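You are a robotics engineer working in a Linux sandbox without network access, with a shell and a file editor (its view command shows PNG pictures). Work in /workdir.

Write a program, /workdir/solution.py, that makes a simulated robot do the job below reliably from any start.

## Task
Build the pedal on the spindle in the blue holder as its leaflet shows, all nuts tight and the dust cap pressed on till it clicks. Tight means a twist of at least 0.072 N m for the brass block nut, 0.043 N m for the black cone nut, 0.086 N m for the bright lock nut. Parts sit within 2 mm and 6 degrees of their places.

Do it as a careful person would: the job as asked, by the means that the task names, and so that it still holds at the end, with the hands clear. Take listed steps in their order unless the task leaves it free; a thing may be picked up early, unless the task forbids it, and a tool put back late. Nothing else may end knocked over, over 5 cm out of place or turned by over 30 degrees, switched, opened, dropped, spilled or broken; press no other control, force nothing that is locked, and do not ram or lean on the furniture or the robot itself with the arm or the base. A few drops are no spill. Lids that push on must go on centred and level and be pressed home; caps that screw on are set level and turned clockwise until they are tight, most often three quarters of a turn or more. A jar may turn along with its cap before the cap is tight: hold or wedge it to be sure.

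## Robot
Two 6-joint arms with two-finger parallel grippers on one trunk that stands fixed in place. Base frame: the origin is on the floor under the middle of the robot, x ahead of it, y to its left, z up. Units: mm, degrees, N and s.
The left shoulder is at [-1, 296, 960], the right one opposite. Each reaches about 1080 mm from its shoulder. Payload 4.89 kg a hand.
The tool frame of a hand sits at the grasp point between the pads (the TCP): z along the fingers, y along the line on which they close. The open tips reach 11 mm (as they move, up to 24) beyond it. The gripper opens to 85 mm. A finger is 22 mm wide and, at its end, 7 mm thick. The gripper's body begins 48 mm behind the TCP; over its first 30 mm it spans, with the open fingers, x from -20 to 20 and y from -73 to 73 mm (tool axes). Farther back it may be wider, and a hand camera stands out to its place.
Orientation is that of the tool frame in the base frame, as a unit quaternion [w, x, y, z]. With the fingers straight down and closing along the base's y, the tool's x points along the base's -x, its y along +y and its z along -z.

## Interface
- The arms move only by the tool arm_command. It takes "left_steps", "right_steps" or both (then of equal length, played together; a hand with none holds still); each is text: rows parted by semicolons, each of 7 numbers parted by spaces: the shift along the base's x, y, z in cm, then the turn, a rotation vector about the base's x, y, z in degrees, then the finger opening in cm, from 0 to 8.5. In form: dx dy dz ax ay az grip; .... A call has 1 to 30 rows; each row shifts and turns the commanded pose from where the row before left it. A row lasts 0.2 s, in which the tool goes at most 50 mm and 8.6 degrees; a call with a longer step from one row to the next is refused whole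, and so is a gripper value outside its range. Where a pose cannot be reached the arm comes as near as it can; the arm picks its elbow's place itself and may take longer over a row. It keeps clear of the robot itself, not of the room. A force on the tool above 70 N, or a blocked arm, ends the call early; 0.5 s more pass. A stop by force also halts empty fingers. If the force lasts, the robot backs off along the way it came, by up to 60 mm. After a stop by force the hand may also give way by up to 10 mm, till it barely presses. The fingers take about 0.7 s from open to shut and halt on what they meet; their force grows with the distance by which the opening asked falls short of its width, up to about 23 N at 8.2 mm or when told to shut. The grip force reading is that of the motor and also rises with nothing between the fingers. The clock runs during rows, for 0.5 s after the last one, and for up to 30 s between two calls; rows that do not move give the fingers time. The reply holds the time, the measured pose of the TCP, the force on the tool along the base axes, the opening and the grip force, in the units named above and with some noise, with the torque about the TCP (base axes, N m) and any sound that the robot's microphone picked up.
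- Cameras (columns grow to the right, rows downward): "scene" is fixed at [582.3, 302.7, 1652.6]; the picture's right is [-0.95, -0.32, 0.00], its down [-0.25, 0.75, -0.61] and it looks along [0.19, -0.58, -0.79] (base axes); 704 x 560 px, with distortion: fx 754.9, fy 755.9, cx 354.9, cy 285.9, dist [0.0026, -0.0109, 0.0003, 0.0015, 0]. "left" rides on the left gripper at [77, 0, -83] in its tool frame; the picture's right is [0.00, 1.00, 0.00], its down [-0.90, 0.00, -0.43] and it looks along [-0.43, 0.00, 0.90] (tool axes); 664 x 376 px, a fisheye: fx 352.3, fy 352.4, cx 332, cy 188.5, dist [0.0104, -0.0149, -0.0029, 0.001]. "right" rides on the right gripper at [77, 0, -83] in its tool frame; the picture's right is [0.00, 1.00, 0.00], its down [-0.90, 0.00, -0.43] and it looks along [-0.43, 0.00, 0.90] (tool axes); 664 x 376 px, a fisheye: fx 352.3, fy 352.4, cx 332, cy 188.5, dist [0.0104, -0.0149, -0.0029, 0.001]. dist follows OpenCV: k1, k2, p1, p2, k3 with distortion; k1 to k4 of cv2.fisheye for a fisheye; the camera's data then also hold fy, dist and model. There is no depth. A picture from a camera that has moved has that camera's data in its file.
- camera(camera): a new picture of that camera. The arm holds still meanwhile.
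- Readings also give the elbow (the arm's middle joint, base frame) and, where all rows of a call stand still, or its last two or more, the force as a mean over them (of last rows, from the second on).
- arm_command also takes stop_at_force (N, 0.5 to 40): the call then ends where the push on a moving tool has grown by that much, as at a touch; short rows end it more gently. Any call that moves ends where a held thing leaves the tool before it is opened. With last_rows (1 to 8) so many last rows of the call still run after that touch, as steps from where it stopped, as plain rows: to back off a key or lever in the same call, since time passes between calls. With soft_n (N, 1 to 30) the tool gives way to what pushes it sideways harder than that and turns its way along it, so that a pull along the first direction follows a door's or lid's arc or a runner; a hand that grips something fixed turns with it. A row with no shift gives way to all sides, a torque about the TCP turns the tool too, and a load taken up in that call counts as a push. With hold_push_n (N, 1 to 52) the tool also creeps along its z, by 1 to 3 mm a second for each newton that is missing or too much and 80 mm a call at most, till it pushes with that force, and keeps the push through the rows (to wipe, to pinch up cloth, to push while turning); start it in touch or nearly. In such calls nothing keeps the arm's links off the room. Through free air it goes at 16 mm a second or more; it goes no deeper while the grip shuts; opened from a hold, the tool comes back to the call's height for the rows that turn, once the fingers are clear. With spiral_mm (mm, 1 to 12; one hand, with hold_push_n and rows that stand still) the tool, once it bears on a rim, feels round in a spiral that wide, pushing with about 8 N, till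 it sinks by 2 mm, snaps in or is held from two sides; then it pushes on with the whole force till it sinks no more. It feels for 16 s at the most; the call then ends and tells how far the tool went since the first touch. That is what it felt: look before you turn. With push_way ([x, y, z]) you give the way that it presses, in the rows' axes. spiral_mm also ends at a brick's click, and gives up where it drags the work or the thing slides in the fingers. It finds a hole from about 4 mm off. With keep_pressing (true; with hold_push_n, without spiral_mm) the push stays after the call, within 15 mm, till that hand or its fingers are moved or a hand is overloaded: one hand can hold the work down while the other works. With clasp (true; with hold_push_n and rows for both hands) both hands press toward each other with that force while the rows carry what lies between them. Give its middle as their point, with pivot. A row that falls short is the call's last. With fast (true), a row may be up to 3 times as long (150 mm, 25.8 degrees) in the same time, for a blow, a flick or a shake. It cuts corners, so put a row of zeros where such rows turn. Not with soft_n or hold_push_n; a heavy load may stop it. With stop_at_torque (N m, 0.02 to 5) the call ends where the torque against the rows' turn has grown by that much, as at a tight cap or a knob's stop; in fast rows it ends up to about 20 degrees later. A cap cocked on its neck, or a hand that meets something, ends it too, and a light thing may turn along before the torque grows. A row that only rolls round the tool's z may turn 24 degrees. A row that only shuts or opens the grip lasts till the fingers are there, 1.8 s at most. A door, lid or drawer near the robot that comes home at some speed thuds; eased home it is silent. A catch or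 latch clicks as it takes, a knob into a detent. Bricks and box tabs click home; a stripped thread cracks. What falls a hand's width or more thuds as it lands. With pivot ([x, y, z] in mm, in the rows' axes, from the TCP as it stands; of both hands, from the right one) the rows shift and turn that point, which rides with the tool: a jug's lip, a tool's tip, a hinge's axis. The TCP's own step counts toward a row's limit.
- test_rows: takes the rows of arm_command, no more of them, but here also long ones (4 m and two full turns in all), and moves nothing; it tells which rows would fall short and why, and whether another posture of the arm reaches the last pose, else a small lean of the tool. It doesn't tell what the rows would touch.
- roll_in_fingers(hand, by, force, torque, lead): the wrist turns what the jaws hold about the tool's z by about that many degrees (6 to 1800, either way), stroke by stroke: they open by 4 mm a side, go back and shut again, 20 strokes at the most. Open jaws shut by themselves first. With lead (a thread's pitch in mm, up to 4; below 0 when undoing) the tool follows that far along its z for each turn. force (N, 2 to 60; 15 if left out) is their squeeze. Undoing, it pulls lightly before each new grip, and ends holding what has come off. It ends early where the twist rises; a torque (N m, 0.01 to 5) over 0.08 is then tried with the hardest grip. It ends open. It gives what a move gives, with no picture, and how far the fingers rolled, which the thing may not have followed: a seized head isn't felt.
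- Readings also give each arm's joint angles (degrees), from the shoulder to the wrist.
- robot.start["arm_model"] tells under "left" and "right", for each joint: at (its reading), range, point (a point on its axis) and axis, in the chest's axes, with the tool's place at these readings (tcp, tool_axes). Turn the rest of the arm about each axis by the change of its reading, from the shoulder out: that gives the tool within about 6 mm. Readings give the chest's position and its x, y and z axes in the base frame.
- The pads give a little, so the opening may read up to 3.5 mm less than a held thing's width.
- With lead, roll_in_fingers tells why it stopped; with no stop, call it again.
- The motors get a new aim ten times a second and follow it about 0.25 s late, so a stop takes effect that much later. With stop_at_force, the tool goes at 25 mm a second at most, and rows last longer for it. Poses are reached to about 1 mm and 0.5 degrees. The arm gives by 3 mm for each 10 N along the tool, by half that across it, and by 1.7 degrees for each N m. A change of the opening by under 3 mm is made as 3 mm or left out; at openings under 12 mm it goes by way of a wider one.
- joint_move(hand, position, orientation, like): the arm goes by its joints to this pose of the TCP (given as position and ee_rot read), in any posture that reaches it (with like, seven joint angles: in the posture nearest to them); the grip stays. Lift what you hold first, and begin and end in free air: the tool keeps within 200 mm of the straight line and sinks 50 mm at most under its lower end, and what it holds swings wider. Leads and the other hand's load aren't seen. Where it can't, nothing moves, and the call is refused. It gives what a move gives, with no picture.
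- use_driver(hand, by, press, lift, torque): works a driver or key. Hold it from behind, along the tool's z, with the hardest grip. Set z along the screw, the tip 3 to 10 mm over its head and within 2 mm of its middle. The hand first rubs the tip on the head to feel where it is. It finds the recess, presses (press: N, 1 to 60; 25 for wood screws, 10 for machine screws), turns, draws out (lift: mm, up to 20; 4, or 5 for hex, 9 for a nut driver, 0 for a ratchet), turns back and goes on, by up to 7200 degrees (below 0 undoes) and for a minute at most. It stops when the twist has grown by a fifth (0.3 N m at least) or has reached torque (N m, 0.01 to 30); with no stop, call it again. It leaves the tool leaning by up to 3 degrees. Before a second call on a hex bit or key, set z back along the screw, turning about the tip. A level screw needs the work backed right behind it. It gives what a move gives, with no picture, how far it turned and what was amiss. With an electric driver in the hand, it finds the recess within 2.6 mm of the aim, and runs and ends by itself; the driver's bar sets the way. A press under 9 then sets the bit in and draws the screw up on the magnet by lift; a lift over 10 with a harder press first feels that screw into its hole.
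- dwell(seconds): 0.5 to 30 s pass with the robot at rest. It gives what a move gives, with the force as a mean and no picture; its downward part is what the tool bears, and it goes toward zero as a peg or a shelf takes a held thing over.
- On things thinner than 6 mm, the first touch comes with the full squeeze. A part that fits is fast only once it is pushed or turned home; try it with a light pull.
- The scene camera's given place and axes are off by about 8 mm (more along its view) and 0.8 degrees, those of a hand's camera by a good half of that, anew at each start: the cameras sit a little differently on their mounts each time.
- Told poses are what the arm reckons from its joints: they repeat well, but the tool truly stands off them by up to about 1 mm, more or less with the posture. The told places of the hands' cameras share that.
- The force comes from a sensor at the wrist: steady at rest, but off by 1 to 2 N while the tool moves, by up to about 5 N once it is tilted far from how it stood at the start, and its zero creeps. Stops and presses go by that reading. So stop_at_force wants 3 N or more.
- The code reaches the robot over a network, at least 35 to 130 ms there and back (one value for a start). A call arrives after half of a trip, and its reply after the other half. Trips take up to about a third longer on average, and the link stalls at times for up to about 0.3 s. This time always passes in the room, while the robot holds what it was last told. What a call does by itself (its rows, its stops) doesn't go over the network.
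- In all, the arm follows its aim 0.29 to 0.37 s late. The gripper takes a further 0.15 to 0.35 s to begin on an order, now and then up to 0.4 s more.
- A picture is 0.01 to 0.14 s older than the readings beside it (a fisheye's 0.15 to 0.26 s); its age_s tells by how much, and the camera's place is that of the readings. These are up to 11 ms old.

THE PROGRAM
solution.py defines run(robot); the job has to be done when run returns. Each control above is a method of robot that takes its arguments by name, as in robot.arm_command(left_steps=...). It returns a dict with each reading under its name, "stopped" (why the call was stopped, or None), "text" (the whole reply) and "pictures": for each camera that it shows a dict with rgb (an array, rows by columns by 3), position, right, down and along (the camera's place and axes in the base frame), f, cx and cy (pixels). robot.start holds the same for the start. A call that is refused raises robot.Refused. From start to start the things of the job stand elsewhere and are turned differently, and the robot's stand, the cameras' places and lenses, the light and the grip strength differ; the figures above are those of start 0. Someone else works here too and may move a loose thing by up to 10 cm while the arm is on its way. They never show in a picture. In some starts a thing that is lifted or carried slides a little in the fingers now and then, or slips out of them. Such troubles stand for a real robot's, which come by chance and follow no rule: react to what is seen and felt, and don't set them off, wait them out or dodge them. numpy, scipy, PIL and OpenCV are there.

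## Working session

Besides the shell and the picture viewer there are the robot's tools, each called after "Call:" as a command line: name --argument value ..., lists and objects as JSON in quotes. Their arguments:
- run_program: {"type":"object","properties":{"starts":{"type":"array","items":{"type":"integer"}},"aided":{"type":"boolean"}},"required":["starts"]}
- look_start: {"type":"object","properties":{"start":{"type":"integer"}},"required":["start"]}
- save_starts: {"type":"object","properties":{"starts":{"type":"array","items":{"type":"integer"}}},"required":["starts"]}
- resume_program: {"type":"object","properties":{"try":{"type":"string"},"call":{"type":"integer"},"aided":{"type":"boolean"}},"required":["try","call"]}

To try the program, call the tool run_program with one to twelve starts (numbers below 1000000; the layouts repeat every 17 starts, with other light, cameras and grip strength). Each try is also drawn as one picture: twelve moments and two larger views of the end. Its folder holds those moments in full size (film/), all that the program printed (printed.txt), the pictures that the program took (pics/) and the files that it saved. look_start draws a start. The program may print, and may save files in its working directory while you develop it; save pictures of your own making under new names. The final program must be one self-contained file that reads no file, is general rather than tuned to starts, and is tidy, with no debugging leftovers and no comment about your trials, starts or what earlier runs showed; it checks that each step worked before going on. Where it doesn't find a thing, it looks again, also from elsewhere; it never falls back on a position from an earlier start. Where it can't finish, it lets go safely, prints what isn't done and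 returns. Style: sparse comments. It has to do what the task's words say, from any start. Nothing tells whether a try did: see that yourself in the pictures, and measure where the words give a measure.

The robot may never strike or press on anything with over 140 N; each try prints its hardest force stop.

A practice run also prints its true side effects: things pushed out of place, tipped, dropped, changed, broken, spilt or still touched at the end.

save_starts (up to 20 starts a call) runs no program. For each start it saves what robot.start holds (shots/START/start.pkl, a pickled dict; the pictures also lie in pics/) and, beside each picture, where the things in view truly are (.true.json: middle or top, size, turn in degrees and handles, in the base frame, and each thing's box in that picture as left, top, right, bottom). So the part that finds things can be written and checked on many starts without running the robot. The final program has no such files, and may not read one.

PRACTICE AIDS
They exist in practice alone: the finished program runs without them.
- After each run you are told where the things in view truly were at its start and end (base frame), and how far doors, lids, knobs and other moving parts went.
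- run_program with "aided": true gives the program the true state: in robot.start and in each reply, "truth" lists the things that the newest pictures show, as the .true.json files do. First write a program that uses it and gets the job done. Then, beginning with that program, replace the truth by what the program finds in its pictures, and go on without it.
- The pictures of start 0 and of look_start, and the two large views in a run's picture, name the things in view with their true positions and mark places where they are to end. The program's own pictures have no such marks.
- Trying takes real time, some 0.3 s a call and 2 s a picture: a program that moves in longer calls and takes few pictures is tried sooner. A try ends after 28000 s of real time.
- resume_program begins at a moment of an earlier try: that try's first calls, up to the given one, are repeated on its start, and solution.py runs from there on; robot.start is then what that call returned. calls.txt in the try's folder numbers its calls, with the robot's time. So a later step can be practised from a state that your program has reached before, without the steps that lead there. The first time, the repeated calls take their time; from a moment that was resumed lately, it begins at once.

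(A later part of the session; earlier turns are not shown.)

```bash
cd /workdir/dev; sed -n 300,540p p92_job.py
```

```text
            T, score = max((fit(nut.shape, nut.T @ pose(R=rz(a)), [view], ways, 1.0, others=self.pedal([nut])) for a in (0, 20, -20)),
                           key=lambda found: found[1])
            print('   nut', (T - nut.T)[:3, 3], wrap(bearing(T[:, 0]) - bearing(nut.T[:, 0]), 60).round(1), round(score, 2))  #dbg
            show('nut', view, [(nut.shape, T)])  #dbg
            if score > 0.35 and norm((T - nut.T)[:3, 3]) < 4:
                nut.T = T
                yaw += wrap(bearing(T[:, 0]) - yaw, 60)
                yaw -= 60 * (yaw > first + 2)
        if rise:
            arm.line(hand(yaw, 7), step=5, stop_at_force=5)
        arm.line(hand(yaw), step=1.8, stop_at_force=4)
        if arm.p[2] > hand(yaw)[2, 3] + 2.5:
            raise Failed('the fingers met something beside the ' + nut.name)

    def tighten(self, nut, step):
        """Runs a nut down in long turns until it stops, and twists it there until it is tight; False if it isn't there."""
        arm, flats = self.arm, RING_HOLDS[nut.shape][0]
        floor = self.target(step)[0][2, 3] - THREAD
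        # The lock nut comes up softly, so it takes several grips to get it home.
        goal, patience = 2.6 * step.twist, 6 if nut.shape is LOCK_NUT else 2
        stopped, slips, twists = False, 0, []
        for stroke in range(32):
            self.reach_nut(nut, stopped or stroke % 3 == 0 or stroke == 1)
            zero = self.resting_twist() if stopped else 0
            arm.fingers(flats - 9)
            there = flats - 1.5 < arm.width < flats * 1.16 + 1.5
            before, high = arm.joints[-1], nut.T[2, 3] - floor
            z0 = arm.p[2]  #dbg
            twist, cammed = self.wrench(zero, goal) if there and stopped else (0, False)
            slips += cammed and twist > step.twist + 0.025
            if twist > 0.055:
                twists.append(twist)
            elif there:
                speed = 8 if high < 1.3 else 22 if stroke else 11
                stopped = arm.spin(arm.joints[-1] - 166, speed, hold_push_n=3, stop_at_torque=0.065)
            turned = arm.joints[-1] - before
            nut.T = pose(nut.T[:3, 3] - Z * np.clip(PITCH * turned / 360, 0, max(high, 0)), rz(-turned * (not cammed)) @ nut.T[:3, :3])
            print('  stroke', stroke, 'z', round(nut.T[2, 3] - self.world.table, 1), 'dz', round(arm.p[2] - z0, 1), round(turned), bool(stopped), arm.width, arm.force, arm.moment[2])  #dbg
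            stopped = bool(stopped) or high < 0.3
            arm.fingers(flats + 7)
            if not there or twist > goal or slips >= patience or len(twists) > patience + 4:
                break
        arm.shift(36 * Z, step=12)
        if there and not twists:
            raise Hopeless('the %s does not get tight' % nut.name)
        if there and (max(twists) < step.twist + 0.02 or high > 2):
            print('The %s may not be home: it held %.3f N m, %.1f mm above its place' % (nut.name, max(twists), high))
        nut.T[2, 3] = floor
        return there

    def resting_twist(self):
        readings = []
        for _ in range(3):
            self.arm.rows(np.zeros(3))
            readings.append(self.arm.moment[2])
        return np.mean(readings)

    def wrench(self, zero, goal):
        """Turns the gripped nut on in small steps; returns the twist reached, and whether its corners forced the fingers apart."""
        arm, twists, narrowest = self.arm, [0.0], self.arm.width
        for _ in range(7):
            arm.spin(-3.5)
            twists.append(arm.moment[2] - zero)
            narrowest = min(narrowest, arm.width)
            cammed = arm.width > narrowest + 1
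            if cammed or np.mean(twists[-2:]) > goal or len(twists) > 4 and max(twists) < 0.04:
                break
        print('  twist', np.round(twists[1:], 3), round(zero, 3), narrowest, arm.width)  #dbg
        return np.convolve(twists, [0.5, 0.5]).max(), cammed

    def centre_cap(self, T):
        """Centres the cap between the fingers at T, and works it round if it has clicked; False if it isn't there."""
        arm, width = self.arm, CAP.size[0]
        arm.fingers(width + 10)
        self.travel(shifted(T, 26 * Z))
        there = self.close_in(T, Z, 26, 4)
        if there:
            arm.fingers(width - 9)
            there = abs(arm.width - width) < 2
        if there and arm.clicked:
            ring = [3.5 * rz(a) @ X + 2 * Z for a in range(0, 720, 45)]
            arm.rows(np.diff([0 * X] + ring + [0 * X], axis=0))
        print('  cap', there, arm.p - T[:3, 3], arm.force, arm.width)  #dbg
        arm.fingers(width + 10)
        arm.shift(26 * Z, step=8)
        return there

    def press_cap(self, cap):
        """Presses the cap till it clicks and stays down, leaning another way each time that its rim catches."""
        arm, holder = self.arm, self.world.holder
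        over = lambda height, opening: pose([*holder[:2, 3], cap.T[2, 3] + height + pad_tip(opening)], hand_rot(bearing(holder[:, 0])))

        def touch():
            arm.line(over(CAP.size[2] - 6, 0), step=1.5, stop_at_force=3)
            arm.rows(np.zeros((6, 3)), hold_push_n=6)
            return arm.p[2]

        tops, latched = [], 0
        for lean in [0 * X] + [rz(a) @ Y for a in (180, 0, 90, 270, 225, 45, 135, 315)] * 2:
            if (tops or not arm.clicked) and not self.centre_cap(over(12, CAP.size[0])):
                return False
            arm.fingers(0)
            self.travel(over(CAP.size[2] + 13, 0))
            rest = arm.feel()
            tops.append(touch())
            for force in (12, 18, 24, 30, 36, 42, 48, 52, 52):
                was_home = arm.clicked and force > 18
                give = 0.3 * (arm.force - rest + lean * min(force, 30) / 4) * [1, 1, 0]
                arm.rows(np.outer([0.5, 0.5, 0, 0, 0, 0], give), hold_push_n=force)
                print('  press', force, arm.p - over(CAP.size[2], 0)[:3, 3], arm.force - rest)  #dbg
                if was_home:
                    break
            arm.shift(26 * Z, step=3)
            sunk = max(tops) - touch()
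            arm.shift(20 * Z, step=3)
            print('  sunk', round(sunk, 1), arm.clicked)  #dbg
            latched += arm.clicked
            if arm.clicked and (sunk > 0.85 or latched > 2):
                return True
        return arm.clicked

    def astride_block(self, side, yaw=0):
        return self.world.holder @ pose(R=rz(yaw)) @ pose([side * (BOLT + 3), 0, 103 + pad_tip(24)], hand_rot(0))

    def square_blocks(self):
        """Pinches each block square with the frame, turned against the holder's pins as the nuts will turn it."""
        arm = self.arm
        arm.fingers(42)
        for side in (-1, 1, -1):
            T = self.astride_block(side, -3)
            self.travel(shifted(T, 32 * Z))
            if self.close_in(T, Z, 32, 4):
                arm.fingers(20)
                print('  pinch', arm.width, arm.force, arm.p - T[:3, 3])  #dbg
                arm.fingers(42)
            arm.shift(32 * Z, step=12)

    def square_up(self):
        """Turns the pedal, by one of its blocks, back from the holder's pins to the middle."""
        arm, holder, plate = self.arm, self.world.holder, self.part('end plate', True)
        T = self.astride_block(-1)
        arm.fingers(42)
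        for _ in range(4):
            self.travel(shifted(T, 32 * Z))
            found, score = fit(PLATE, plate.T, [self.look()], upright_freedom(1, 0, 2.5), 1.1, others=self.pedal([plate]))
            askew = wrap(bearing(found[:, 0]) - bearing(holder[:, 0]), 180)
            print('  square', round(askew, 1), round(score, 2))  #dbg
            if score < 0.35 or abs(askew) < 2 or not self.close_in(T, Z, 32, 4):
                break
            arm.fingers(20)
            arm.shift(holder[:3, 1] * BOLT * np.radians(askew), step=0.5, stop_at_force=4)
            print('   turned', arm.width, arm.force, arm.p - T[:3, 3])  #dbg
            arm.fingers(42)
            arm.shift(32 * Z, step=12)
        self.travel(shifted(T, 45 * Z))
        for part in self.world.parts:
            if part.fitted:
                x, _, z = place(inv(holder), part.T[:3, 3])
                part.T = holder @ pose([BOLT * round(x / BOLT), 0, z])

    def secure(self, part, step):
        """Makes a part fast where that is asked for; tells whether it is in its place."""
        if part.shape is SEAL:
            return self.seat_seal(part)
        if step.probe:
            return self.press_home(part, *step.probe)
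        if step.twist:
            return self.tighten(part, step)
        return self.press_cap(part) if part.shape is CAP else self.seen_in_place(part)

    def persist(self, action, times):
        """Calls action with the number of the attempt until it goes through; tells whether it did."""
        for attempt in range(times):
            try:
                action(attempt)
                return True
            except Failed as trouble:
                print('Trying again:', trouble)
                self.withdraw()
        return False

    def prepare(self):
        """Stands up the blocks and the cap if they lie, before the pedal is in the way."""
        lies = lambda part: part.T is not None and part.T[2, 2] < 0.97
        for part in self.world.parts:
            if part.shape in (BLOCK, CAP) and lies(part) and self.way_to_shift(part):
                self.persist(lambda attempt: self.fetch(part), 3)
                if self.held and not self.persist(lambda attempt: self.set_down(), 3):
                    raise Hopeless('the %s cannot be put down' % part.name)
        self.world.parts.sort(key=lambda part: not lies(part))

    def do(self, step):
        part = self.part(step.name)

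        def fit_part(attempt):
            try:
                if not part.fitted:
                    self.put_on(part, step, attempt)
            except Lost:
                # A part that is nowhere on the bench may have dropped onto its rod.
                part.T, part.fitted = self.target(step)[0], True
                if self.secure(part, step):
                    return
                part.T, part.fitted = None, False
                raise
            if not self.secure(part, step):
                part.fitted, part.doubtful = False, True
                part.T = part.T if part.shape in TALL else None
                raise Failed('the %s is not in its place' % part.name)

        if not self.persist(fit_part, 12):
            raise Hopeless('the %s could not be fitted' % step.name)
        if part.shape is PLATE:
            self.persist(lambda attempt: self.square_blocks(), 2)
        if part.shape is UPPER_CUP:
            self.persist(lambda attempt: self.square_up(), 2)

    def retire(self):
        """Puts down what is still held and takes the hand clear of the work."""
        if self.world.table is not None:
            self.withdraw()
            if self.held:
                self.persist(lambda attempt: self.set_down(), 3)
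            self.persist(lambda attempt: self.travel(self.world.site @ pose([-200, 0, 250], hand_rot(0))), 3)


def run(robot):
    builder, left = Builder(robot), list(STEPS)
    try:
        builder.survey()
        builder.prepare()
        while left:
            builder.do(left[0])
            left.pop(0)
        print('The pedal is built.')
    except (Failed, Hopeless, robot.Refused) as trouble:
        print('Stopped: %s. Not done: %s.' % (trouble, ', '.join(step.name for step in left)))
    builder.retire()
```

```bash
cd /workdir; for s in 85 87; do echo == $s; grep -n "" runs/067_start$s/printed.txt | cut -c1-220 | head -60; done
```

```text
== 85
1:  touch True 739.5 0.4 [0.2 0.6 0. ]
2:  missing tread block [([991.0, -8.0, 780.0], 0.57), ([988.0, -118.0, 761.0], 0.56), ([1005.0, -125.0, 782.0], 0.24), ([948.0, -122.0, 774.0], 0.21), ([1012.0, 1.0, 765.0], 0.26)]
3:  missing dust cap [([716.0, -261.0, 752.0], 0.68), ([944.0, -214.0, 745.0], 0.27), ([825.0, -264.0, 760.0], 0.28), ([931.0, -201.0, 757.0], 0.23)]
4:  missing frame [([931.0, -219.0, 789.0], 0.5), ([558.0, -540.0, 800.0], 0.18), ([871.0, 16.0, 775.0], 0.26), ([1014.0, 9.0, 786.0], 0.17)]
5:CK survey call 77 97.1
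6:  choose tread block 3592 (8.0, 24.6, 'pitch', -109, 'on pad', array([26.3, -0. ,  6.5]), 175, 34.6, array([0., 0., 1.]))
7:  inspect tread block [ 988.15 -118.21  761.52] [-0.08  0.28  0.75] tilt 74.4 [0.54] 0.54
8:  choose tread block 3688 (8.0, 24.6, 'pitch', -109, 'on pad', array([26.2, -0. ,  6.7]), 175, 34.6, array([0., 0., 1.]))
9:  pre tread block [ 0.26 -0.19  0.  ] 0.64
10:  width 24.1 24.6 [-0.21  0.25  0.35] [0.78 1.83 0.09]
11:  inhand [ 0.79  0.48 -0.1 ] [-0.9  0. ] 0.63 [ 0.8   0.48 -0.1 ] [-1.1  0. ] 0.64
12:  set [-0.36 -0.11  0.73] tilt 180.0 180.0
13:  inspect tread block [ 593.42 -218.98  780.7 ] [-0.53  0.59 -0.  ] tilt 0.0 [0.59] 0.58
14:CK prep call 110 199.8
15:== seal
16:  choose dust seal 312 (0.8, 22, 'pitch', -35, 'on pad', array([-7.5, -0. , -2.4]), 88, 32, array([0., 0., 1.]))
17:  pre dust seal [ 0.54 -0.82  0.  ] 0.56
18:  width 22.1 22 [-0.85  0.37  0.41] [1.71 0.03 0.89]
19:  inhand [ 0.6   0.53 -0.  ] [0. 0.] 0.8 [ 0.58  0.55 -0.  ] [-2.8  0. ] 0.79
20:  rod 28 [ 0.1  -0.95] 0.48
21:  lower 32.1 end 31.4 [0.58 0.48] [1.  0.6 1. ]
22:  seal [-0.11  1.04 -0.15] 0.4 -140.0 0.68
23:CK seal call 138 256.4
24:== cage
25:  choose ball cage 312 (1.0, 16.4, 'pitch', -35, 'on pad', array([-7.5, -0. , -2.4]), 88, 26.4, array([0., 0., 1.]))
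26:  pre ball cage [-0.13 -0.65  0.  ] 0.73
27:  width 15.7 16.4 [-0.56  0.17  0.08] [1.85 0.59 0.62]
28:  !! 148 ['stopped in row 4 (right hand): the held thing left the tool; the commanded pose is now the measured one']
29:Trying again: the ball cage has left the fingers
30:  dropped [(0.47, [586.0, -237.0, 743.0], 0.12), (0.35, [1025.0, -122.0, 744.0], 0.18), (0.28, [824.0, -261.0, 769.0], 0.41), (0.22, [956.0, -117.0, 743.0], 0.14), (0.18, [1184.0, 126.0, 742.0], 0.19)]
31:  inspect ball cage [ 824.87 -263.86  767.02] [ 0.67 -2.5  -2.28] tilt 17.0 [0.53, 0.66] 0.66
32:  choose ball cage 0 None
33:  choose ball cage 14 None
34:Trying again: the ball cage cannot be reached
35:  inspect ball cage [ 825.51 -268.29  766.8 ] [ 0.64 -4.43 -0.22] tilt 16.8 [0.58, 0.61] 0.61
36:  choose ball cage 0 None
37:  choose ball cage 10 None
38:Trying again: the ball cage cannot be reached
39:  inspect ball cage [ 826.02 -267.64  767.05] [0.5  0.65 0.25] tilt 12.7 [0.62] 0.62
40:  choose ball cage 0 None
41:  choose ball cage 20 None
42:Trying again: the ball cage cannot be reached
43:  inspect ball cage [ 826.84 -267.5   768.47] [0.83 0.14 1.41] tilt 12.9 [0.58, 0.58] 0.58
44:  choose ball cage 0 None
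45:  choose ball cage 106 None
46:Trying again: the ball cage cannot be reached
47:  inspect ball cage [ 823.7  -267.44  770.31] [-3.15  0.06  1.85] tilt 15.0 [0.56, 0.55] 0.56
48:  choose ball cage 0 None
49:  choose ball cage 330 None
50:Trying again: the ball cage cannot be reached
51:  inspect ball cage [ 826.05 -267.54  767.89] [ 2.36 -0.1  -2.42] tilt 25.5 [0.54, 0.56] 0.56
52:  choose ball cage 0 None
53:  choose ball cage 26 None
54:Trying again: the ball cage cannot be reached
55:  inspect ball cage [ 825.77 -267.52  769.11] [-0.28  0.01  1.22] tilt 16.2 [0.5, 0.59] 0.59
56:  choose ball cage 0 None
57:  choose ball cage 126 None
58:Trying again: the ball cage cannot be reached
59:  inspect ball cage [ 825.27 -267.6   769.23] [-0.5  -0.08  0.12] tilt 14.2 [0.6, 0.6] 0.6
60:  choose ball cage 0 None
== 87
1:  touch True 740.0 0.1 [ 0.5 -0.2  0.5]
2:  missing tread block [([606.0, -279.0, 781.0], 0.52), ([723.0, -303.0, 781.0], 0.55), ([410.0, -139.0, 776.0], 0.22), ([911.0, 29.0, 791.0], 0.35), ([878.0, -305.0, 776.0], 0.23)]
3:  missing dust cap [([405.0, -135.0, 753.0], 0.65), ([806.0, -266.0, 753.0], 0.21), ([673.0, -264.0, 760.0], 0.31), ([890.0, 30.0, 749.0], 0.29)]
4:  missing frame [([793.0, -263.0, 792.0], 0.46), ([868.0, -405.0, 765.0], 0.3), ([718.0, 31.0, 772.0], 0.36), ([832.0, -239.0, 788.0], 0.28)]
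5:CK survey call 77 87.6
6:CK prep call 77 87.6
7:== seal
8:  choose dust seal 312 (0.9, 22, 'pitch', -35, 'on pad', array([-7.5,  0. , -2.4]), 90, 32, array([0., 0., 1.]))
9:  pre dust seal [ 0.39 -1.6   0.  ] 0.62
10:  width 20.8 22 [-0.8   0.61  0.61] [1.61 0.16 0.69]
11:  inhand [-0.11  0.37 -0.  ] [0. 0.] 0.66 [-0.09  0.38 -0.  ] [-3.7  0. ] 0.7
12:  rod 28 [-0.39 -1.04] 0.42
13:  inhand [ 0.37 -0.02  0.  ] [0. 0.] 0.65 [ 0.27  0.06 -0.  ] [-3.4  0. ] 0.65
14:  rod 42 [ 0.11 -0.43] 0.76
15:  lower 31.1 end 31.4 [0.31 0.2 ] [1.7 0.  3.8]
16:  seal [-0.25  0.55 -0.2 ] 1.6 -109.0 0.65
17:CK seal call 108 167.0
18:== cage
19:  choose ball cage 312 (1.2, 16.4, 'pitch', -35, 'on pad', array([-7.5,  0. , -2.4]), 90, 26.4, array([0., 0., 1.]))
20:Trying again: there is no clear way for the arm
21:  inspect ball cage [ 482.25 -442.53  758.9 ] [-0.04 -1.41  0.  ] tilt 0.0 [0.38, 0.39] 0.34
22:  dropped [(0.21, [673.0, -262.0, 769.0], 0.38), (0.14, [896.0, 153.0, 748.0], 0.09), (0.14, [885.0, 110.0, 735.0], 0.14), (0.13, [1030.0, 216.0, 738.0], 0.13), (0.12, [887.0, 186.0, 734.0], 0.13)]
23:  inspect ball cage [ 673.16 -267.08  767.6 ] [ 0.3  -5.17 -0.93] tilt 19.8 [0.54, 0.66] 0.66
24:  choose ball cage 0 None
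25:  choose ball cage 18 None
26:Trying again: the ball cage cannot be reached
27:  inspect ball cage [ 673.   -269.27  767.56] [-0.17 -2.19 -0.04] tilt 15.6 [0.63] 0.63
28:  choose ball cage 0 None
29:  choose ball cage 18 None
30:Trying again: the ball cage cannot be reached
31:  inspect ball cage [ 674.44 -268.33  766.9 ] [ 1.44  0.93 -0.66] tilt 0.0 [0.62] 0.59
32:  choose ball cage 312 None
33:  choose ball cage 432 None
34:Trying again: the ball cage cannot be reached
35:  inspect ball cage [ 674.53 -267.43  766.94] [0.1  0.91 0.04] tilt 23.0 [0.54, 0.66] 0.66
36:  choose ball cage 0 None
37:  choose ball cage 10 None
38:Trying again: the ball cage cannot be reached
39:  inspect ball cage [ 675.53 -266.93  766.52] [ 1.    0.5  -0.42] tilt 24.0 [0.47, 0.56] 0.56
40:  choose ball cage 0 None
41:  choose ball cage 0 None
42:Trying again: the ball cage cannot be reached
43:  inspect ball cage [ 677.72 -266.12  766.8 ] [2.19 0.81 0.28] tilt 17.0 [0.54, 0.54] 0.54
44:  choose ball cage 0 None
45:  choose ball cage 10 None
46:Trying again: the ball cage cannot be reached
47:  inspect ball cage [ 677.51 -266.09  766.86] [-0.21  0.02  0.06] tilt 14.0 [0.52, 0.48] 0.52
48:  choose ball cage 0 None
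49:  choose ball cage 0 None
50:Trying again: the ball cage cannot be reached
51:  inspect ball cage [ 677.27 -265.95  766.9 ] [-0.24  0.14  0.03] tilt 0.0 [0.57, 0.57] 0.55
52:  choose ball cage 312 None
53:  choose ball cage 432 None
54:Trying again: the ball cage cannot be reached
55:  inspect ball cage [ 677.32 -265.45  769.32] [0.05 0.51 2.43] tilt 20.5 [0.51, 0.55] 0.55
56:  choose ball cage 0 None
57:  choose ball cage 110 None
58:Trying again: the ball cage cannot be reached
59:  inspect ball cage [ 677.03 -262.77  768.73] [-0.29  2.68 -0.59] tilt 13.8 [0.55, 0.64] 0.64
60:  choose ball cage 0 None
```

```bash
cd /workdir/dev; cat p7_world.py; cat p6_loose.py; cat p4_kit.py; cat x3.py; cat dv.py
```

```text
# ---------------------------------------------------------------- keeping clear of things

class Part:
    def __init__(self, name, shape, T):
        self.name, self.shape, self.T = name, shape, T
        self.fitted = self.doubtful = self.checked = False

    @property
    def middle(self):
        return place(self.T, self.shape.middle)


@functools.lru_cache(200)
def hand_boxes(opening):
    """Low and high corners, in the tool frame, of boxes that cover the gripper and its camera."""
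    half, tip = opening / 2, pad_tip(opening)
    elbow, knuckle = np.array([55.2 + 7 * np.sqrt(opening / 85), -63.5 - 0.28 * opening]), np.array([half + 25.7, tip - 51])
    finger = [(11, half, half + 7, tip - 38, tip), (8, half + 7, half + 12, tip - 45, tip - 6),
              (20.5, half - 1, half + 31, -60, tip - 39), (20.5, max(half - 10, 0), half + 31, -60, -38),
              (15, 30, elbow[0] + 9, -98, elbow[1])]
    finger += [(15, y - 9, y + 9, z - 9, z + 9) for y, z in np.linspace(elbow, knuckle, 5)]
    boxes = [((-x, min(s * y0, s * y1), z0), (x, max(s * y0, s * y1), z1)) for x, y0, y1, z0, z1 in finger for s in (-1, 1)]
    boxes += [((-21, -44, -80), (21, 44, -47)), ((-33, -44, -100), (33, 44, -79)), ((-41, -41, -150), (41, 41, -98)),
              ((-59, -20, -122), (-34, 20, -79)), ((65, -17, -112), (99, 17, -79)), ((37, -11, -128), (82, 11, -97))]
    return np.array(boxes, float)


def corners(boxes):
    return np.concatenate([np.stack([boxes[:, i, 0], boxes[:, j, 1], boxes[:, k, 2]], -1)
                           for i, j, k in itertools.product((0, 1), repeat=3)])


class World:
    """What stands where, and how clear of it the arm would be."""
    FAR = 15.0

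    def __init__(self, kin):
        self.kin, self.holder, self.site, self.table = kin, None, None, None
        self.fixed, self.parts, self.boards, self.walls, self.bad_spots = [], [], [], [], []
        self.leaflets, self.tree_key, self.last_tree = np.zeros((0, 3)), None, None

    def support(self, P):
        """The height of the table, board or holder under points."""
        height = np.full(np.shape(P)[:-1], self.table)
        for shape, T in [(BOARD, T) for T in self.boards] + [(HOLDER_BLOCK, self.holder)]:
            over = shape.distance(place(inv(T), P) * [1, 1, 0] + 4 * Z) < 0
            height = np.where(over, self.table + shape.size[2], height)
        return height

    def solids(self, skip=()):
        return self.fixed + [(p.shape, p.T) for p in self.parts if p not in skip and p.T is not None]

    def points(self, skip=()):
        P = np.vstack([place(T, shape.skin) for shape, T in self.solids(skip)] + [self.leaflets])
        return P[P[:, 2] > self.table + 1].astype(np.float32)

    def free_spots(self, part):
        """Places on the table in front of the holder: first those with room round them and far from its edge."""
        spots = level_grid(self.site, np.arange(-320, -120, 45), np.arange(-90, 300, 45)).reshape(-1, 3)
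        P = self.points([part])
        free = cKDTree(np.vstack([P] + self.bad_spots)[:, :2]).query(spots[:, :2])[0]
        tall = cKDTree(P[P[:, 2] > self.table + 27, :2]).query(spots[:, :2])[0]
        worth = np.minimum(free, 100) + np.minimum(tall, 170) - norm(spots - place(self.site, [-180, 60, 0])) / 5
        worth -= np.maximum(-185 - place(inv(self.site), spots)[:, 0], 0) ** 2 / 90
        return [spots[i] for i in np.argsort(-worth) if free[i] > 62 and spots[i, 0] > 385]

    def tree(self):
        """A search tree of the points of all things, built anew when a part has moved."""
        key = tuple(np.round(p.middle / 2).tobytes() for p in self.parts if p.T is not None), len(self.leaflets)
        if key != self.tree_key:
            self.tree_key, self.last_tree = key, cKDTree(self.points()[::2])
        return self.last_tree

    def room(self, poses):
        """How far the arm's links stay from the walls, the table and the things on it; negative out of reach."""
        elbow, wrist1, wrist2, centre, _ = self.kin.solve(poses)[2]
        fore, along = unit(elbow - wrist1), poses[..., :3, 2]
        links = np.stack([elbow, wrist1, wrist2, centre, (wrist1 + wrist2) / 2, (wrist2 + centre) / 2, centre + 60 * along,
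                          wrist1 + 70 * fore, wrist1 + 140 * fore, wrist1 + 210 * fore], -2)
        radii = np.array([66, 68, 66, 64, 54, 52, 52, 56, 56, 56])
        gap = np.minimum(links[..., 2] - self.table, self.tree().query(links, distance_upper_bound=110)[0]) - radii
        for inward, offset in self.walls:
            gap = np.minimum(gap, links @ inward - offset - 54)
        return np.where(self.kin.reaches(poses), gap.min(-1), -99)

    def clearance(self, poses, opening, P, load=None, floor=-99.0):
        """The least gap between the hand, with its load (shape, place in the hand), and the points P, table or walls."""
        boxes, least = hand_boxes(opening).astype(np.float32), self.FAR
        outer, low, high = corners(boxes), boxes[:, 0].min(0) - self.FAR, boxes[:, 1].max(0) + self.FAR
        for T in np.reshape(poses, (-1, 4, 4)):
            ends = place(T, outer)
            least = min([least, ends[:, 2].min() - self.table] + [(ends @ inward).min() - offset for inward, offset in self.walls])
            q = (P - T[:3, 3].astype(np.float32)) @ T[:3, :3].astype(np.float32)
            near = q[(q[:, 2] < high[2]) & (q[:, 2] > low[2])]
            near = near[((near[:, :2] > low[:2]) & (near[:, :2] < high[:2])).all(1), None]
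            if len(near):
                outside = np.maximum(boxes[:, 0] - near, near - boxes[:, 1])
                least = min(least, (norm(np.maximum(outside, 0)) + np.minimum(outside.max(-1), 0)).min())
            if load is not None:
                least = min(least, load[0].distance(place(inv(load[1]), q), self.FAR).min(),
                            place(T @ load[1], load[0].skin)[:, 2].min() - self.table)
            if least < floor:
                break
        return least


# ---------------------------------------------------------------- finding loose parts

def grey_cue(view):
    brightness, warmth, _ = view.colour.transpose(2, 0, 1)
    return np.clip((0.26 - warmth) / 0.08, 0, 1) * (warmth > -0.1) * np.clip((5.3 - brightness) / 0.4, 0, 1)


def thin_cue(view, size=27):
    soft = cv2.GaussianBlur(view.rgb, (0, 0), 0.8)
    d = np.log(soft + 8.0) - np.log(cv2.medianBlur(soft, size) + 8.0)
    return cv2.GaussianBlur(np.clip((abs(d.mean(-1)) + 2 * abs(d[..., 0] - d[..., 2]) - 0.08) / 0.15, 0, 1), (0, 0), 1.5)


class Volume:
    """For each small cell of a box on the table, how much more the views show a cue there than around it."""
    STEP = 3.0

    def __init__(self, views, cue, surround, low, high):
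        self.low = np.asarray(low, float)
        self.P = grid(*[np.arange(a, b, self.STEP, dtype=np.float32) for a, b in zip(low, high)])
        shown = np.concatenate([share(views, cue, slab) for slab in np.array_split(self.P, 6)])
        inner = np.maximum(shown - 0.8 * ndimage.gaussian_filter(shown, surround / self.STEP), 0)[1:-1, 1:-1, 1:-1]
        self.value = np.pad(inner, 1)

    def index(self, P):
        index = np.rint((P - self.low) / self.STEP).astype(np.int32)
        return tuple(np.clip(index[..., k], 0, n - 1) for k, n in enumerate(self.value.shape))

    def erase(self, points, cells=1):
        mask = np.zeros(self.value.shape, bool)
        mask[self.index(points)] = True
        self.value[ndimage.binary_dilation(mask, iterations=cells)] = 0

    def seeds(self, count):
        soft = ndimage.gaussian_filter(self.value, 0.8)
        ridge = sum(soft == ndimage.maximum_filter1d(soft, 5, axis) for axis in range(3)) >= 2
        return self.P[ridge][np.argsort(-soft[ridge])[:count]]

    def match(self, poses, inside, outside=None):
        """How well the cue fills the inside points and not the outside ones, for things that rest on the bench."""
        at = lambda points: points @ poses[..., :3, :3].swapaxes(-1, -2) + poses[..., None, :3, 3]
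        score = np.sqrt(self.value[self.index(at(inside))]).mean(-1)
        if outside is None:
            return score
        lowest = at(inside)[..., 2].min(-1) - self.low[2]
        return score - 0.7 * self.value[self.index(at(outside))].mean(-1) - 0.02 * np.maximum(abs(lowest - 9) - 8, 0)

    def rods(self, length, count):
        """Poses whose z runs along the best straight stretches."""
        ways = sphere(1200)[:600]
        seeds, steps = self.seeds(3000), np.linspace(-0.5, 0.5, 9)[:, None, None] * length
        scores = np.array([np.sqrt(self.value[self.index(seeds + steps * way)]).mean(0) for way in ways])
        best = [pose(seeds[i], swing(Z, ways[scores[:, i].argmax()])) for i in np.argsort(-scores.max(0))[:count * 8]]
        return np.array(distinct(best, 0 * Z, 11, count))

    def settle(self, poses, inside, outside, count):
        """Improves poses by a random local search; returns the best distinct ones."""
        rng, middle = np.random.default_rng(0), inside.mean(0)
        for size in (5, 4, 3, 2, 1.5, 1):
            moves = np.tile(np.eye(4), (120, 1, 1))
            moves[1:, :3, :3] = turn(rng.normal(size=(119, 3)) * size * 0.8)
            moves[1:, :3, 3] = rng.normal(size=(119, 3)) * size * [0.5, 0.5, 1.6] + middle - moves[1:, :3, :3] @ middle
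            tries = poses[:, None] @ moves
            scores = self.match(tries, inside, outside)
            poses = tries[np.arange(len(poses)), scores.argmax(1)]
        return distinct(poses[np.argsort(-scores.max(1))], middle, 24, count)


def distinct(poses, middle, gap, count):
    found, places = [], np.zeros((0, 3))
    for T in poses:
        if len(found) < count and (norm(places - place(T, middle)) > gap).all():
            found.append(T)
            places = np.vstack([places, place(T, middle)])
    return found


def rings(radius, heights, count=6):
    return np.array([[*xy, z] for z in heights for xy in arc(radius, 0, 360 - 360 / count, count)])


def end_for_end(shape):
    return pose(2 * shape.middle * Z, turn(180 * X))


def block_guesses(volume, count):
    inside, outside = rings(7, np.linspace(4, 78, 7), 4), np.vstack([rings(20, (15, 41, 67)), rings(5, (-8, 90), 4)])
    return [[T @ pose(R=rz(roll)) for roll in (0, 30, 60, 90, 120, 150)]
            for T in volume.settle(volume.rods(70, 100) @ pose(-41 * Z), inside, outside, count)]


def cap_guesses(volume, count):
    inside, outside = rings(7, (-7, 0, 7), 4), np.vstack([rings(21, (0, 8)), rings(7, (22, 30), 3)])
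    starts = np.array([pose(p) for p in volume.seeds(2000)])
    found = distinct(starts[np.argsort(-volume.match(starts, inside, outside))][:300], 0 * Z, 20, count)
    leans = [np.eye(3), turn(180 * X)] + [rz(yaw) @ turn(90 * X) for yaw in range(0, 360, 30)]
    return [[T @ pose(R=R) @ pose(-CAP.middle) for R in leans] for T in found]


def frame_guesses(volume, count):
    bolts = grid([-BOLT, BOLT], [0], np.linspace(8, 96, 12)).reshape(2, -1, 3)
    inside = np.vstack([*bolts, grid([-32, -16, 16, 32], [-6, 6], [2]).reshape(-1, 3)])
    outside = grid([-BOLT, BOLT], [0], [-14, 112]).reshape(-1, 3)
    rolls = np.array([pose(R=rz(roll)) @ flip @ pose([BOLT, 0, -z]) for roll in range(0, 360, 5)
                      for flip in (np.eye(4), pose(R=turn(180 * X))) for z in (38, 52, 66)])
    tries = volume.rods(75, 150)[:, None] @ rolls
    scores = np.array([np.minimum(*[volume.match(row, bolt) for bolt in bolts]) + volume.match(row, inside, outside) for row in tries])
    order = np.argsort(-scores.max(1))[:50]
    found = volume.settle(tries[order, scores.argmax(1)[order]], inside, outside, count)
    return [[T @ way @ pose(z * Z) for way in (np.eye(4), end_for_end(FRAME)) for z in (-6, 0, 6)] for T in found]


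def resting(shape, R):
    """The pose with rotation R in which a part stands on level ground, its middle over the origin."""
    return pose([*-(R @ shape.middle)[:2], -(shape.rim @ R.T)[:, 2].min()], R)


def resting_turns(shape):
    """The ways in which a dropped part may come to lie."""
    flat = [rz(yaw) for yaw in (range(0, 180, 10) if shape is PLATE else (0, 20, 40) if shape in NUTS else (0,))]
    if shape in (LOWER_CUP, UPPER_CUP, CAP):
        return flat + [turn(180 * X)] + [rz(yaw) @ swing(shape.settled(Y), -Z) for yaw in range(0, 360, 30)]
    if shape is BARREL or shape in NUTS:
        return flat + [rz(yaw) @ turn(90 * X) for yaw in range(0, 180, 10 if shape is BARREL else 30)]
    return flat


def tipped_turns(shape):
    """The ways in which a small part may lean on the edge of something."""
    return [turn(28 * (rz(yaw) @ X)) @ R for R in resting_turns(shape)[:3] for yaw in range(0, 360, 60) if abs(R[2, 2]) > 0.99]


def dropped_guesses(shape, views, world, count):
    """Poses of a small part at the spots where the bench has changed most in its outline, each lot with that match."""
    step = 2.0
    P = level_grid(world.site, np.arange(-440, 360, step), np.arange(-400, 500, step))
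    P[..., 2] = world.support(P) + min(shape.size[2] * 0.7, 8)
    cue = share(views, lambda view: thin_cue(view, 55) * (view.colour[..., 1] > -0.12), P).astype(np.float32)
    rests = [pose(R=world.site[:3, :3]) @ resting(shape, R) for R in resting_turns(shape)]
    matches = []
    for rest in rests:
        inside = np.zeros((61, 61), np.uint8)
        outline = (place(rest, shape.rim) @ world.site[:3, :3])[:, 1::-1] / step + 30
        cv2.fillConvexPoly(inside, cv2.convexHull(np.round(outline).astype(np.int32)), 1)
        around = ndimage.binary_dilation(inside, iterations=6) & ~ndimage.binary_dilation(inside, iterations=2)
        matches.append(cv2.filter2D(cue, -1, (inside / inside.sum() - around / around.sum()).astype(np.float32)))
    matches = np.array(matches)
    best = matches.max(0)
    peaks = np.argwhere((best == ndimage.maximum_filter(best, 11)) & (best > 0.06))
    guesses = []
    for i, j in sorted(peaks, key=lambda peak: -best[tuple(peak)])[:count]:
        likely = np.argsort(-matches[:, i, j])[:3 if shape in (PLATE, BARREL) else None]
        guesses.append((best[i, j], [shifted(rests[k], [*P[i, j, :2], world.support(P[i, j])]) for k in likely]))
    return guesses


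def any_freedom(shape, T, shift, angle):
    spin = [T[:3, 2] * angle * 2] * (shape not in ROUND)
    return freedom(shift * np.eye(3), [T[:3, 0] * angle, T[:3, 1] * angle] + spin)


def fineness(shape):
    return 2.2 if shape in TALL else 1.1


def best_fit(shape, guesses, views, shift, angle, others=()):
    views = nearest_views(views, place(guesses[0], shape.middle), 6)
    if not views:
        return guesses[0], 0.0
    fits = [fit(shape, T, views, any_freedom(shape, T, shift, angle), spacing=1.6 * fineness(shape), rounds=1, tries=12, others=others) for T in guesses]
    T = max(fits, key=lambda found: found[1])[0]
    return fit(shape, T, views, any_freedom(shape, T, shift / 2, angle / 2), spacing=1.15 * fineness(shape), rounds=1, others=others)


# ---------------------------------------------------------------- the kit (each part's z runs up its bore from its underside)

BOLT = 26.0
_half = np.vstack([arc(10, -90, 90, 9, (BOLT, 0)), arc(14, 45.6, 134.4, 7)])
PLATE_OUTLINE = np.vstack([_half, -_half])
SEAL = Shape(tube(7.5, 11, 0, 4))
CAGE = Shape(tube(4.8, 8.4, 0, 3.6))
CUP_PROFILE = np.array([(8.6, 0), (11, 0), (11, 1.8), (9.4, 1.8), (9.4, 6.1), (5.9, 6.1), (5.9, 11), (4.8, 11), (4.8, 4.6), (8.6, 4.6)])
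LOWER_CUP = Shape(Lathe(CUP_PROFILE))
UPPER_CUP = Shape(Lathe(CUP_PROFILE[::-1] * [1, -1] + [0, 11]))
WASHER = Shape(tube(3.9, 8, 0, 2))
BRASS_NUT = Shape(Prism(hexagon(11), 0, 8, [(0, 0, 2.8)]))
CONE_NUT = Shape(Prism(hexagon(13), 0, 9, [(0, 0, 3.8)]))
LOCK_NUT = Shape(Prism(hexagon(12), 0, 6, [(0, 0, 3.7)]))
BARREL = Shape(tube(6.5, 8, 0, 80))
CAP = Shape(Lathe([(11.6, 0), (12.9, 0), (12.9, 17.5), (11.4, 22.7), (0, 24.3), (0, 23), (10.5, 21.5), (11.6, 17.5)]))
PLATE = Shape(Prism(PLATE_OUTLINE, 0, 2.6, [(0, 0, 9.9), (BOLT, 0, 3), (-BOLT, 0, 3)]))
FRAME = Shape(Prism(PLATE_OUTLINE, 2.4, 5, [(0, 0, 9.9)]),
              *[solid for x in (-BOLT, BOLT)
                for solid in (rod(4, 0, 2.4, (x, 0)), box(5.6, 5.6, 5, 80, (x, 0)), rod(2.5, 80, 99.5, (x, 0)))])
BOLT_TIPS = {side: Shape(rod(1.65, 99.4, 99.5, (side * BOLT, 0))) for side in (-1, 1)}
BOLT_TIPS[0] = BOLT_TIPS[-1] + BOLT_TIPS[1]
BLOCK_END = arc(np.tile([[8.8], [10.5]], (4, 1)), 0, 315, 8)
BLOCK = Shape(Prism(chamfered(21, 24, 2.7), 6.2, 75.4),
              *[Frustum(BLOCK_END, end, 1.2, base, arc(3.5, 45, 315, 4)) for end, base in ((0, 6.2), (81.6, 75.4))])

RINGS = (SEAL, CAGE, LOWER_CUP, UPPER_CUP, WASHER)
ROUND = RINGS + (BARREL, CAP)
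NUTS = (BRASS_NUT, CONE_NUT, LOCK_NUT)
TALL = (FRAME, BARREL, BLOCK, CAP)
REVERSIBLE = (SEAL, CAGE, WASHER, BARREL, BLOCK, PLATE) + NUTS

SHOULDER, SPINDLE_TOP = 118.6, 146.0
SPINDLE = Shape(Lathe([(0, 25), (11.4, 25), (11.4, 29.4), (6.9, 29.4), (6.9, 33.2), (4.2, 33.2), (4.2, SHOULDER),
                       (3.5, SHOULDER), (3.5, SPINDLE_TOP - 1), (2.6, SPINDLE_TOP), (0, SPINDLE_TOP)]))
SPINDLE_TIP = Shape(rod(2.6, SPINDLE_TOP - 0.1, SPINDLE_TOP))
HOLDER_BLOCK = Shape(box(94.6, 58.4, 0, 25))
HOLDER = SPINDLE + HOLDER_BLOCK + Shape(*[box(17.8, 34.4, 0, 5, (x, 0)) for x in (-56.2, 56.2)],
                                        *[rod(4.5, 5, 7, (x, 0)) for x in (-57, 57)],
                                        *[rod(2.1, 25, 37, (x, y)) for x in (-28, 28) for y in (-13.2, 13.2)])
BOARD = Shape(box(260, 180, 0, 9))

# Each board's stands, and the parts on them: name, shape and place on the board.
SMALL_BOARD_PARTS = [('dust seal', SEAL, pose([-95, -64, 17])), ('ball cage', CAGE, pose([-95, 1, 17])),
                     ('ball cage', CAGE, pose([30, 65, 17])), ('lower cup', LOWER_CUP, pose([-32, -64, 17])),
                     ('upper cup', UPPER_CUP, pose([-32, 1, 13])), ('washer', WASHER, pose([30, -65, 17])),
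                     ('cone nut', CONE_NUT, pose([30, 0, 17], rz(90))), ('lock nut', LOCK_NUT, pose([95, -55, 17], rz(90)))]
SMALL_BOARD_STANDS = Shape(*[rod(radius, 9, T[2, 3], T[:2, 3])
                             for (_, _, T), radius in zip(SMALL_BOARD_PARTS, (9.5, 7, 7, 10, 5.5, 5.5, 5.5, 5.5))])
LARGE_BOARD_PARTS = [('barrel', BARREL, pose([-44, -61.3, 12])), ('end plate', PLATE, pose([27, 34.7, 18], rz(90))),
                     ('brass nut', BRASS_NUT, pose([-99, 65.7, 17], rz(90))), ('brass nut', BRASS_NUT, pose([-99, 5.7, 17], rz(90)))]
LARGE_BOARD_STANDS = Shape(*[rod(10, 9, 12, (x, -61.3)) for x in (-44, 21, 100)], *[rod(2.6, 12, 28, (x, -61.3)) for x in (21, 100)],
                           *[box(32, 6, 9, 18, (x, y)) for x in (27, 98) for y in (18.3, 51.8)],
                           *[rod(5, 9, 17, (-99, y)) for y in (5.7, 65.7)])
BOARDS = [(SMALL_BOARD_STANDS, SMALL_BOARD_PARTS), (LARGE_BOARD_STANDS, LARGE_BOARD_PARTS)]
LEAFLET_LEAN = 30.0


NAMES='seal cage cup frame barrel block1 block2 plate nut1 nut2 cup2 cage2 cone washer lock cap'.split()
def run(robot):
    robot=Counted(robot,limit=int(ARGS[3]) if len(ARGS)>3 else 2600); first,last=ARGS[:2]; n='survey'; t0=time.process_time()
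    try:
        if first=='start':
            w=Builder(robot); w.survey(); save(w,'survey'); first='survey'
        else:
            w=restore(robot,glob.glob('/workdir/runs/%s*/ck_%s.pkl'%(ARGS[2],first))[0]); w.__class__=Builder; w.arm.clicked=False
        if first=='survey': w.prepare(); save(w,'prep'); first='prep'
        names=['prep']+NAMES
        for n,step in list(zip(NAMES,STEPS))[names.index(first):names.index(last)]:
            print('==',n); w.do(step); save(w,n)
        msg='DONE'
    except (Failed,Hopeless,robot.Refused) as e:
        msg='STOPPED at %s: %r'%(n,e)
    if last=='cap': w.retire()
    print('.'*1500+'\n'+msg,'cpu',round(time.process_time()-t0),'real',round(time.time()-robot.t0))
import pickle, glob, json, sys, os, time
for f in sorted(glob.glob('/workdir/dev/p[0-9]*_*.py')): exec(compile(open(f).read(), f, 'exec'))
exec(compile(open('/workdir/dev/dbg.py').read(),'dbg.py','exec'))
from mont import mont
np.set_printoptions(precision=2, suppress=True, linewidth=170, legacy="1.25")
def truth(start):
    T={}
    for c in ['scene','left','right']:
        for t in json.load(open(f'/workdir/shots/{start%17}/pics/000_{c}.true.json'))['things']:
            T[(t['name'],tuple(t['centre']))]=t
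    return list(T.values())
def raw_survey(start):
    D=pickle.load(open(sorted(glob.glob(f'/workdir/runs/*_start{start}/survey.pkl'))[-1],'rb'))
    V=[View(v['pic'],v['w']) for v in D['views']]
    M=np.array([inv(pose(v['p'],v['R']))@w.told for v,w in zip(D['views'],V)])
    told=pose(M[:,:3,3].mean(0),Rot.from_matrix(M[:,:3,:3]).mean().as_matrix())
    return V,told,D
def mv_mount(start):
    fn=f'/workdir/dev/cache/mv{start}.pkl'; os.makedirs('/workdir/dev/cache',exist_ok=True)
    V,told,D=raw_survey(start)
    if not os.path.exists(fn):
        for v in V: v.mount(told,told)
        m=matched_rays(V); tools=np.array([v.tool for v in V])
        mk=lambda x: pose(told[:3,3]+x[:3],turn(x[3:6])@told[:3,:3])
        x=np.zeros(6)
        for lim,fs in ((20,2),(3,.4)):
            k=abs(epipolar_errors(tools@mk(x),m))<lim; mm=[c[k] for c in m]
            x=least_squares(lambda x: np.r_[epipolar_errors(tools@mk(x),mm),x[:3]/5,x[3:]/.5],x,loss='cauchy',f_scale=fs).x
        print(start,x,np.median(abs(epipolar_errors(tools@mk(x),mm))).round(2),k.sum())
        pickle.dump((mk(x),mm),open(fn,'wb'))
    M=pickle.load(open(fn,'rb'))[0]
    for v in V: v.mount(told,M)
    cast=colour_cast(V[:3],740)
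    for v in V: v.cast=cast
    return V,told,M
def ortho(views,o,a,b,ra,rb,s=4,agg=np.median):
    g=grid(np.arange(*ra,1/s),np.arange(*rb,1/s)); P=np.asarray(o)+g[...,:1]*a+g[...,1:]*b
    L=[]
    for v in views:
        uv=v.px(P); c=sample(v.rgb.astype(np.float32),uv); c[sample(v.free,uv)<.9]=np.nan; L.append(c)
    import warnings; warnings.simplefilter('ignore')
    return np.nan_to_num(np.nanmedian(L,0))[:,:,::-1].astype(np.uint8)
def load_pic(f,told,M,opening=85.2):
    p=json.load(open(f[:-3]+'json')); p['rgb']=cv2.imread(f)[:,:,::-1].copy()
    return View(p,opening).mount(told,M)
def lab(im,ra,rb,s,step=5,g=.7):
    im=(255*(im/255.)**g).astype(np.uint8).copy()
    for a in np.arange(np.ceil(ra[0]/step)*step,ra[1],step):
        cv2.putText(im,'%g'%a,(0,int((a-ra[0])*s)+4),0,.4,(0,0,255))
        for b in np.arange(np.ceil(rb[0]/step)*step,rb[1],step): cv2.circle(im,(int((b-rb[0])*s),int((a-ra[0])*s)),1,(0,255,255),-1)
    for b in np.arange(np.ceil(rb[0]/step)*step,rb[1],step): cv2.putText(im,'%g'%b,(int((b-rb[0])*s)-6,12),0,.4,(0,0,255))
    return im
def side(v,o,ra,rb,s=8,step=5):
    d=unit((np.asarray(o)-v.eye)*[1,1,0])
    return lab(ortho([v],o,-Z,np.cross(d,Z),ra,rb,s),ra,rb,s,step)
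def top(vs,o,yaw,ra,rb,s=8,step=5):
    return lab(ortho(vs,o,rz(yaw)@-X,rz(yaw)@-Y,ra,rb,s),ra,rb,s,step)
def hcat(ims,out):
    h=max(i.shape[0] for i in ims)
    M=np.hstack([np.pad(i,((0,h-i.shape[0]),(0,4),(0,0))) for i in ims])
    if out: cv2.imwrite(out,M)
    return M
GOOD=(0,1,2,4,5,7,8,9,10,11,14,15,16)
def known_of(s):
    site,B=pickle.load(open(f'/workdir/dev/cache/site{s}.pkl','rb'))
    K=[(HOLDER,site@pose(R=rz(90)))]
    for (st,parts),T in zip(BOARDS,B): K+=[(BOARD,T),(st,T)]+[(sh,T@at) for _,sh,at in parts]
    return site,K
def ck(run,name): return restore(None,glob.glob(f'/workdir/runs/{run}*/ck_{name}.pkl')[0])
def pic(run,n,w,opening=None):
    d=glob.glob(f'/workdir/runs/{run}*')[0]
    if opening is None:
        opening=[float(l.split(' w ')[1].split()[0]) for l in open(d+'/log.txt') if int(l.split()[0])<n][-1]
    v=load_pic(f'{d}/pics/{n:03d}_right.png',w.told_mount,w.mount,opening); v.cast=w.cast; return v
def picnums(run): return sorted(int(os.path.basename(f).split('_')[0]) for f in glob.glob(f'/workdir/runs/{run}*/pics/*_right.png'))
def cams(run):
    d=glob.glob(f'/workdir/runs/{run}*')[0]
    calls=[int(l.split()[0]) for l in open(d+'/calls.txt') if l.split()[-1]=='camera']
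    return dict(zip(calls,picnums(run)[1:]))
def cpic(run,call,w):
    d=glob.glob(f'/workdir/runs/{run}*')[0]
    opening=[float(l.split(' w ')[1].split()[0]) for l in open(d+'/log.txt') if int(l.split()[0])<call][-1]
    return pic(run,cams(run)[call],w,opening)
def history(run,w,point,lo=0,hi=9999,size=22,out='/workdir/pics/m.png',most=40,cols=8,items=()):
    ims=[]
    for c in cams(run):
        if lo<=c<=hi:
            v=cpic(run,c,w)
            if sample(v.free,v.px(point))>.9:
                half=size*350/norm(v.eye-point); im=overlay(v,list(items),point,half,75/half,gamma=.85)
                im=cv2.resize(im,(150,150)); cv2.putText(im,str(c),(2,12),0,.45,(0,255,255)); ims.append(im)
    ims=[ims[int(i)] for i in np.linspace(0,len(ims)-1,min(most,len(ims)))]
    ims+=[0*ims[0]]*(-len(ims)%cols)
    cv2.imwrite(out,np.vstack([np.hstack(ims[i:i+cols]) for i in range(0,len(ims),cols)]))
```

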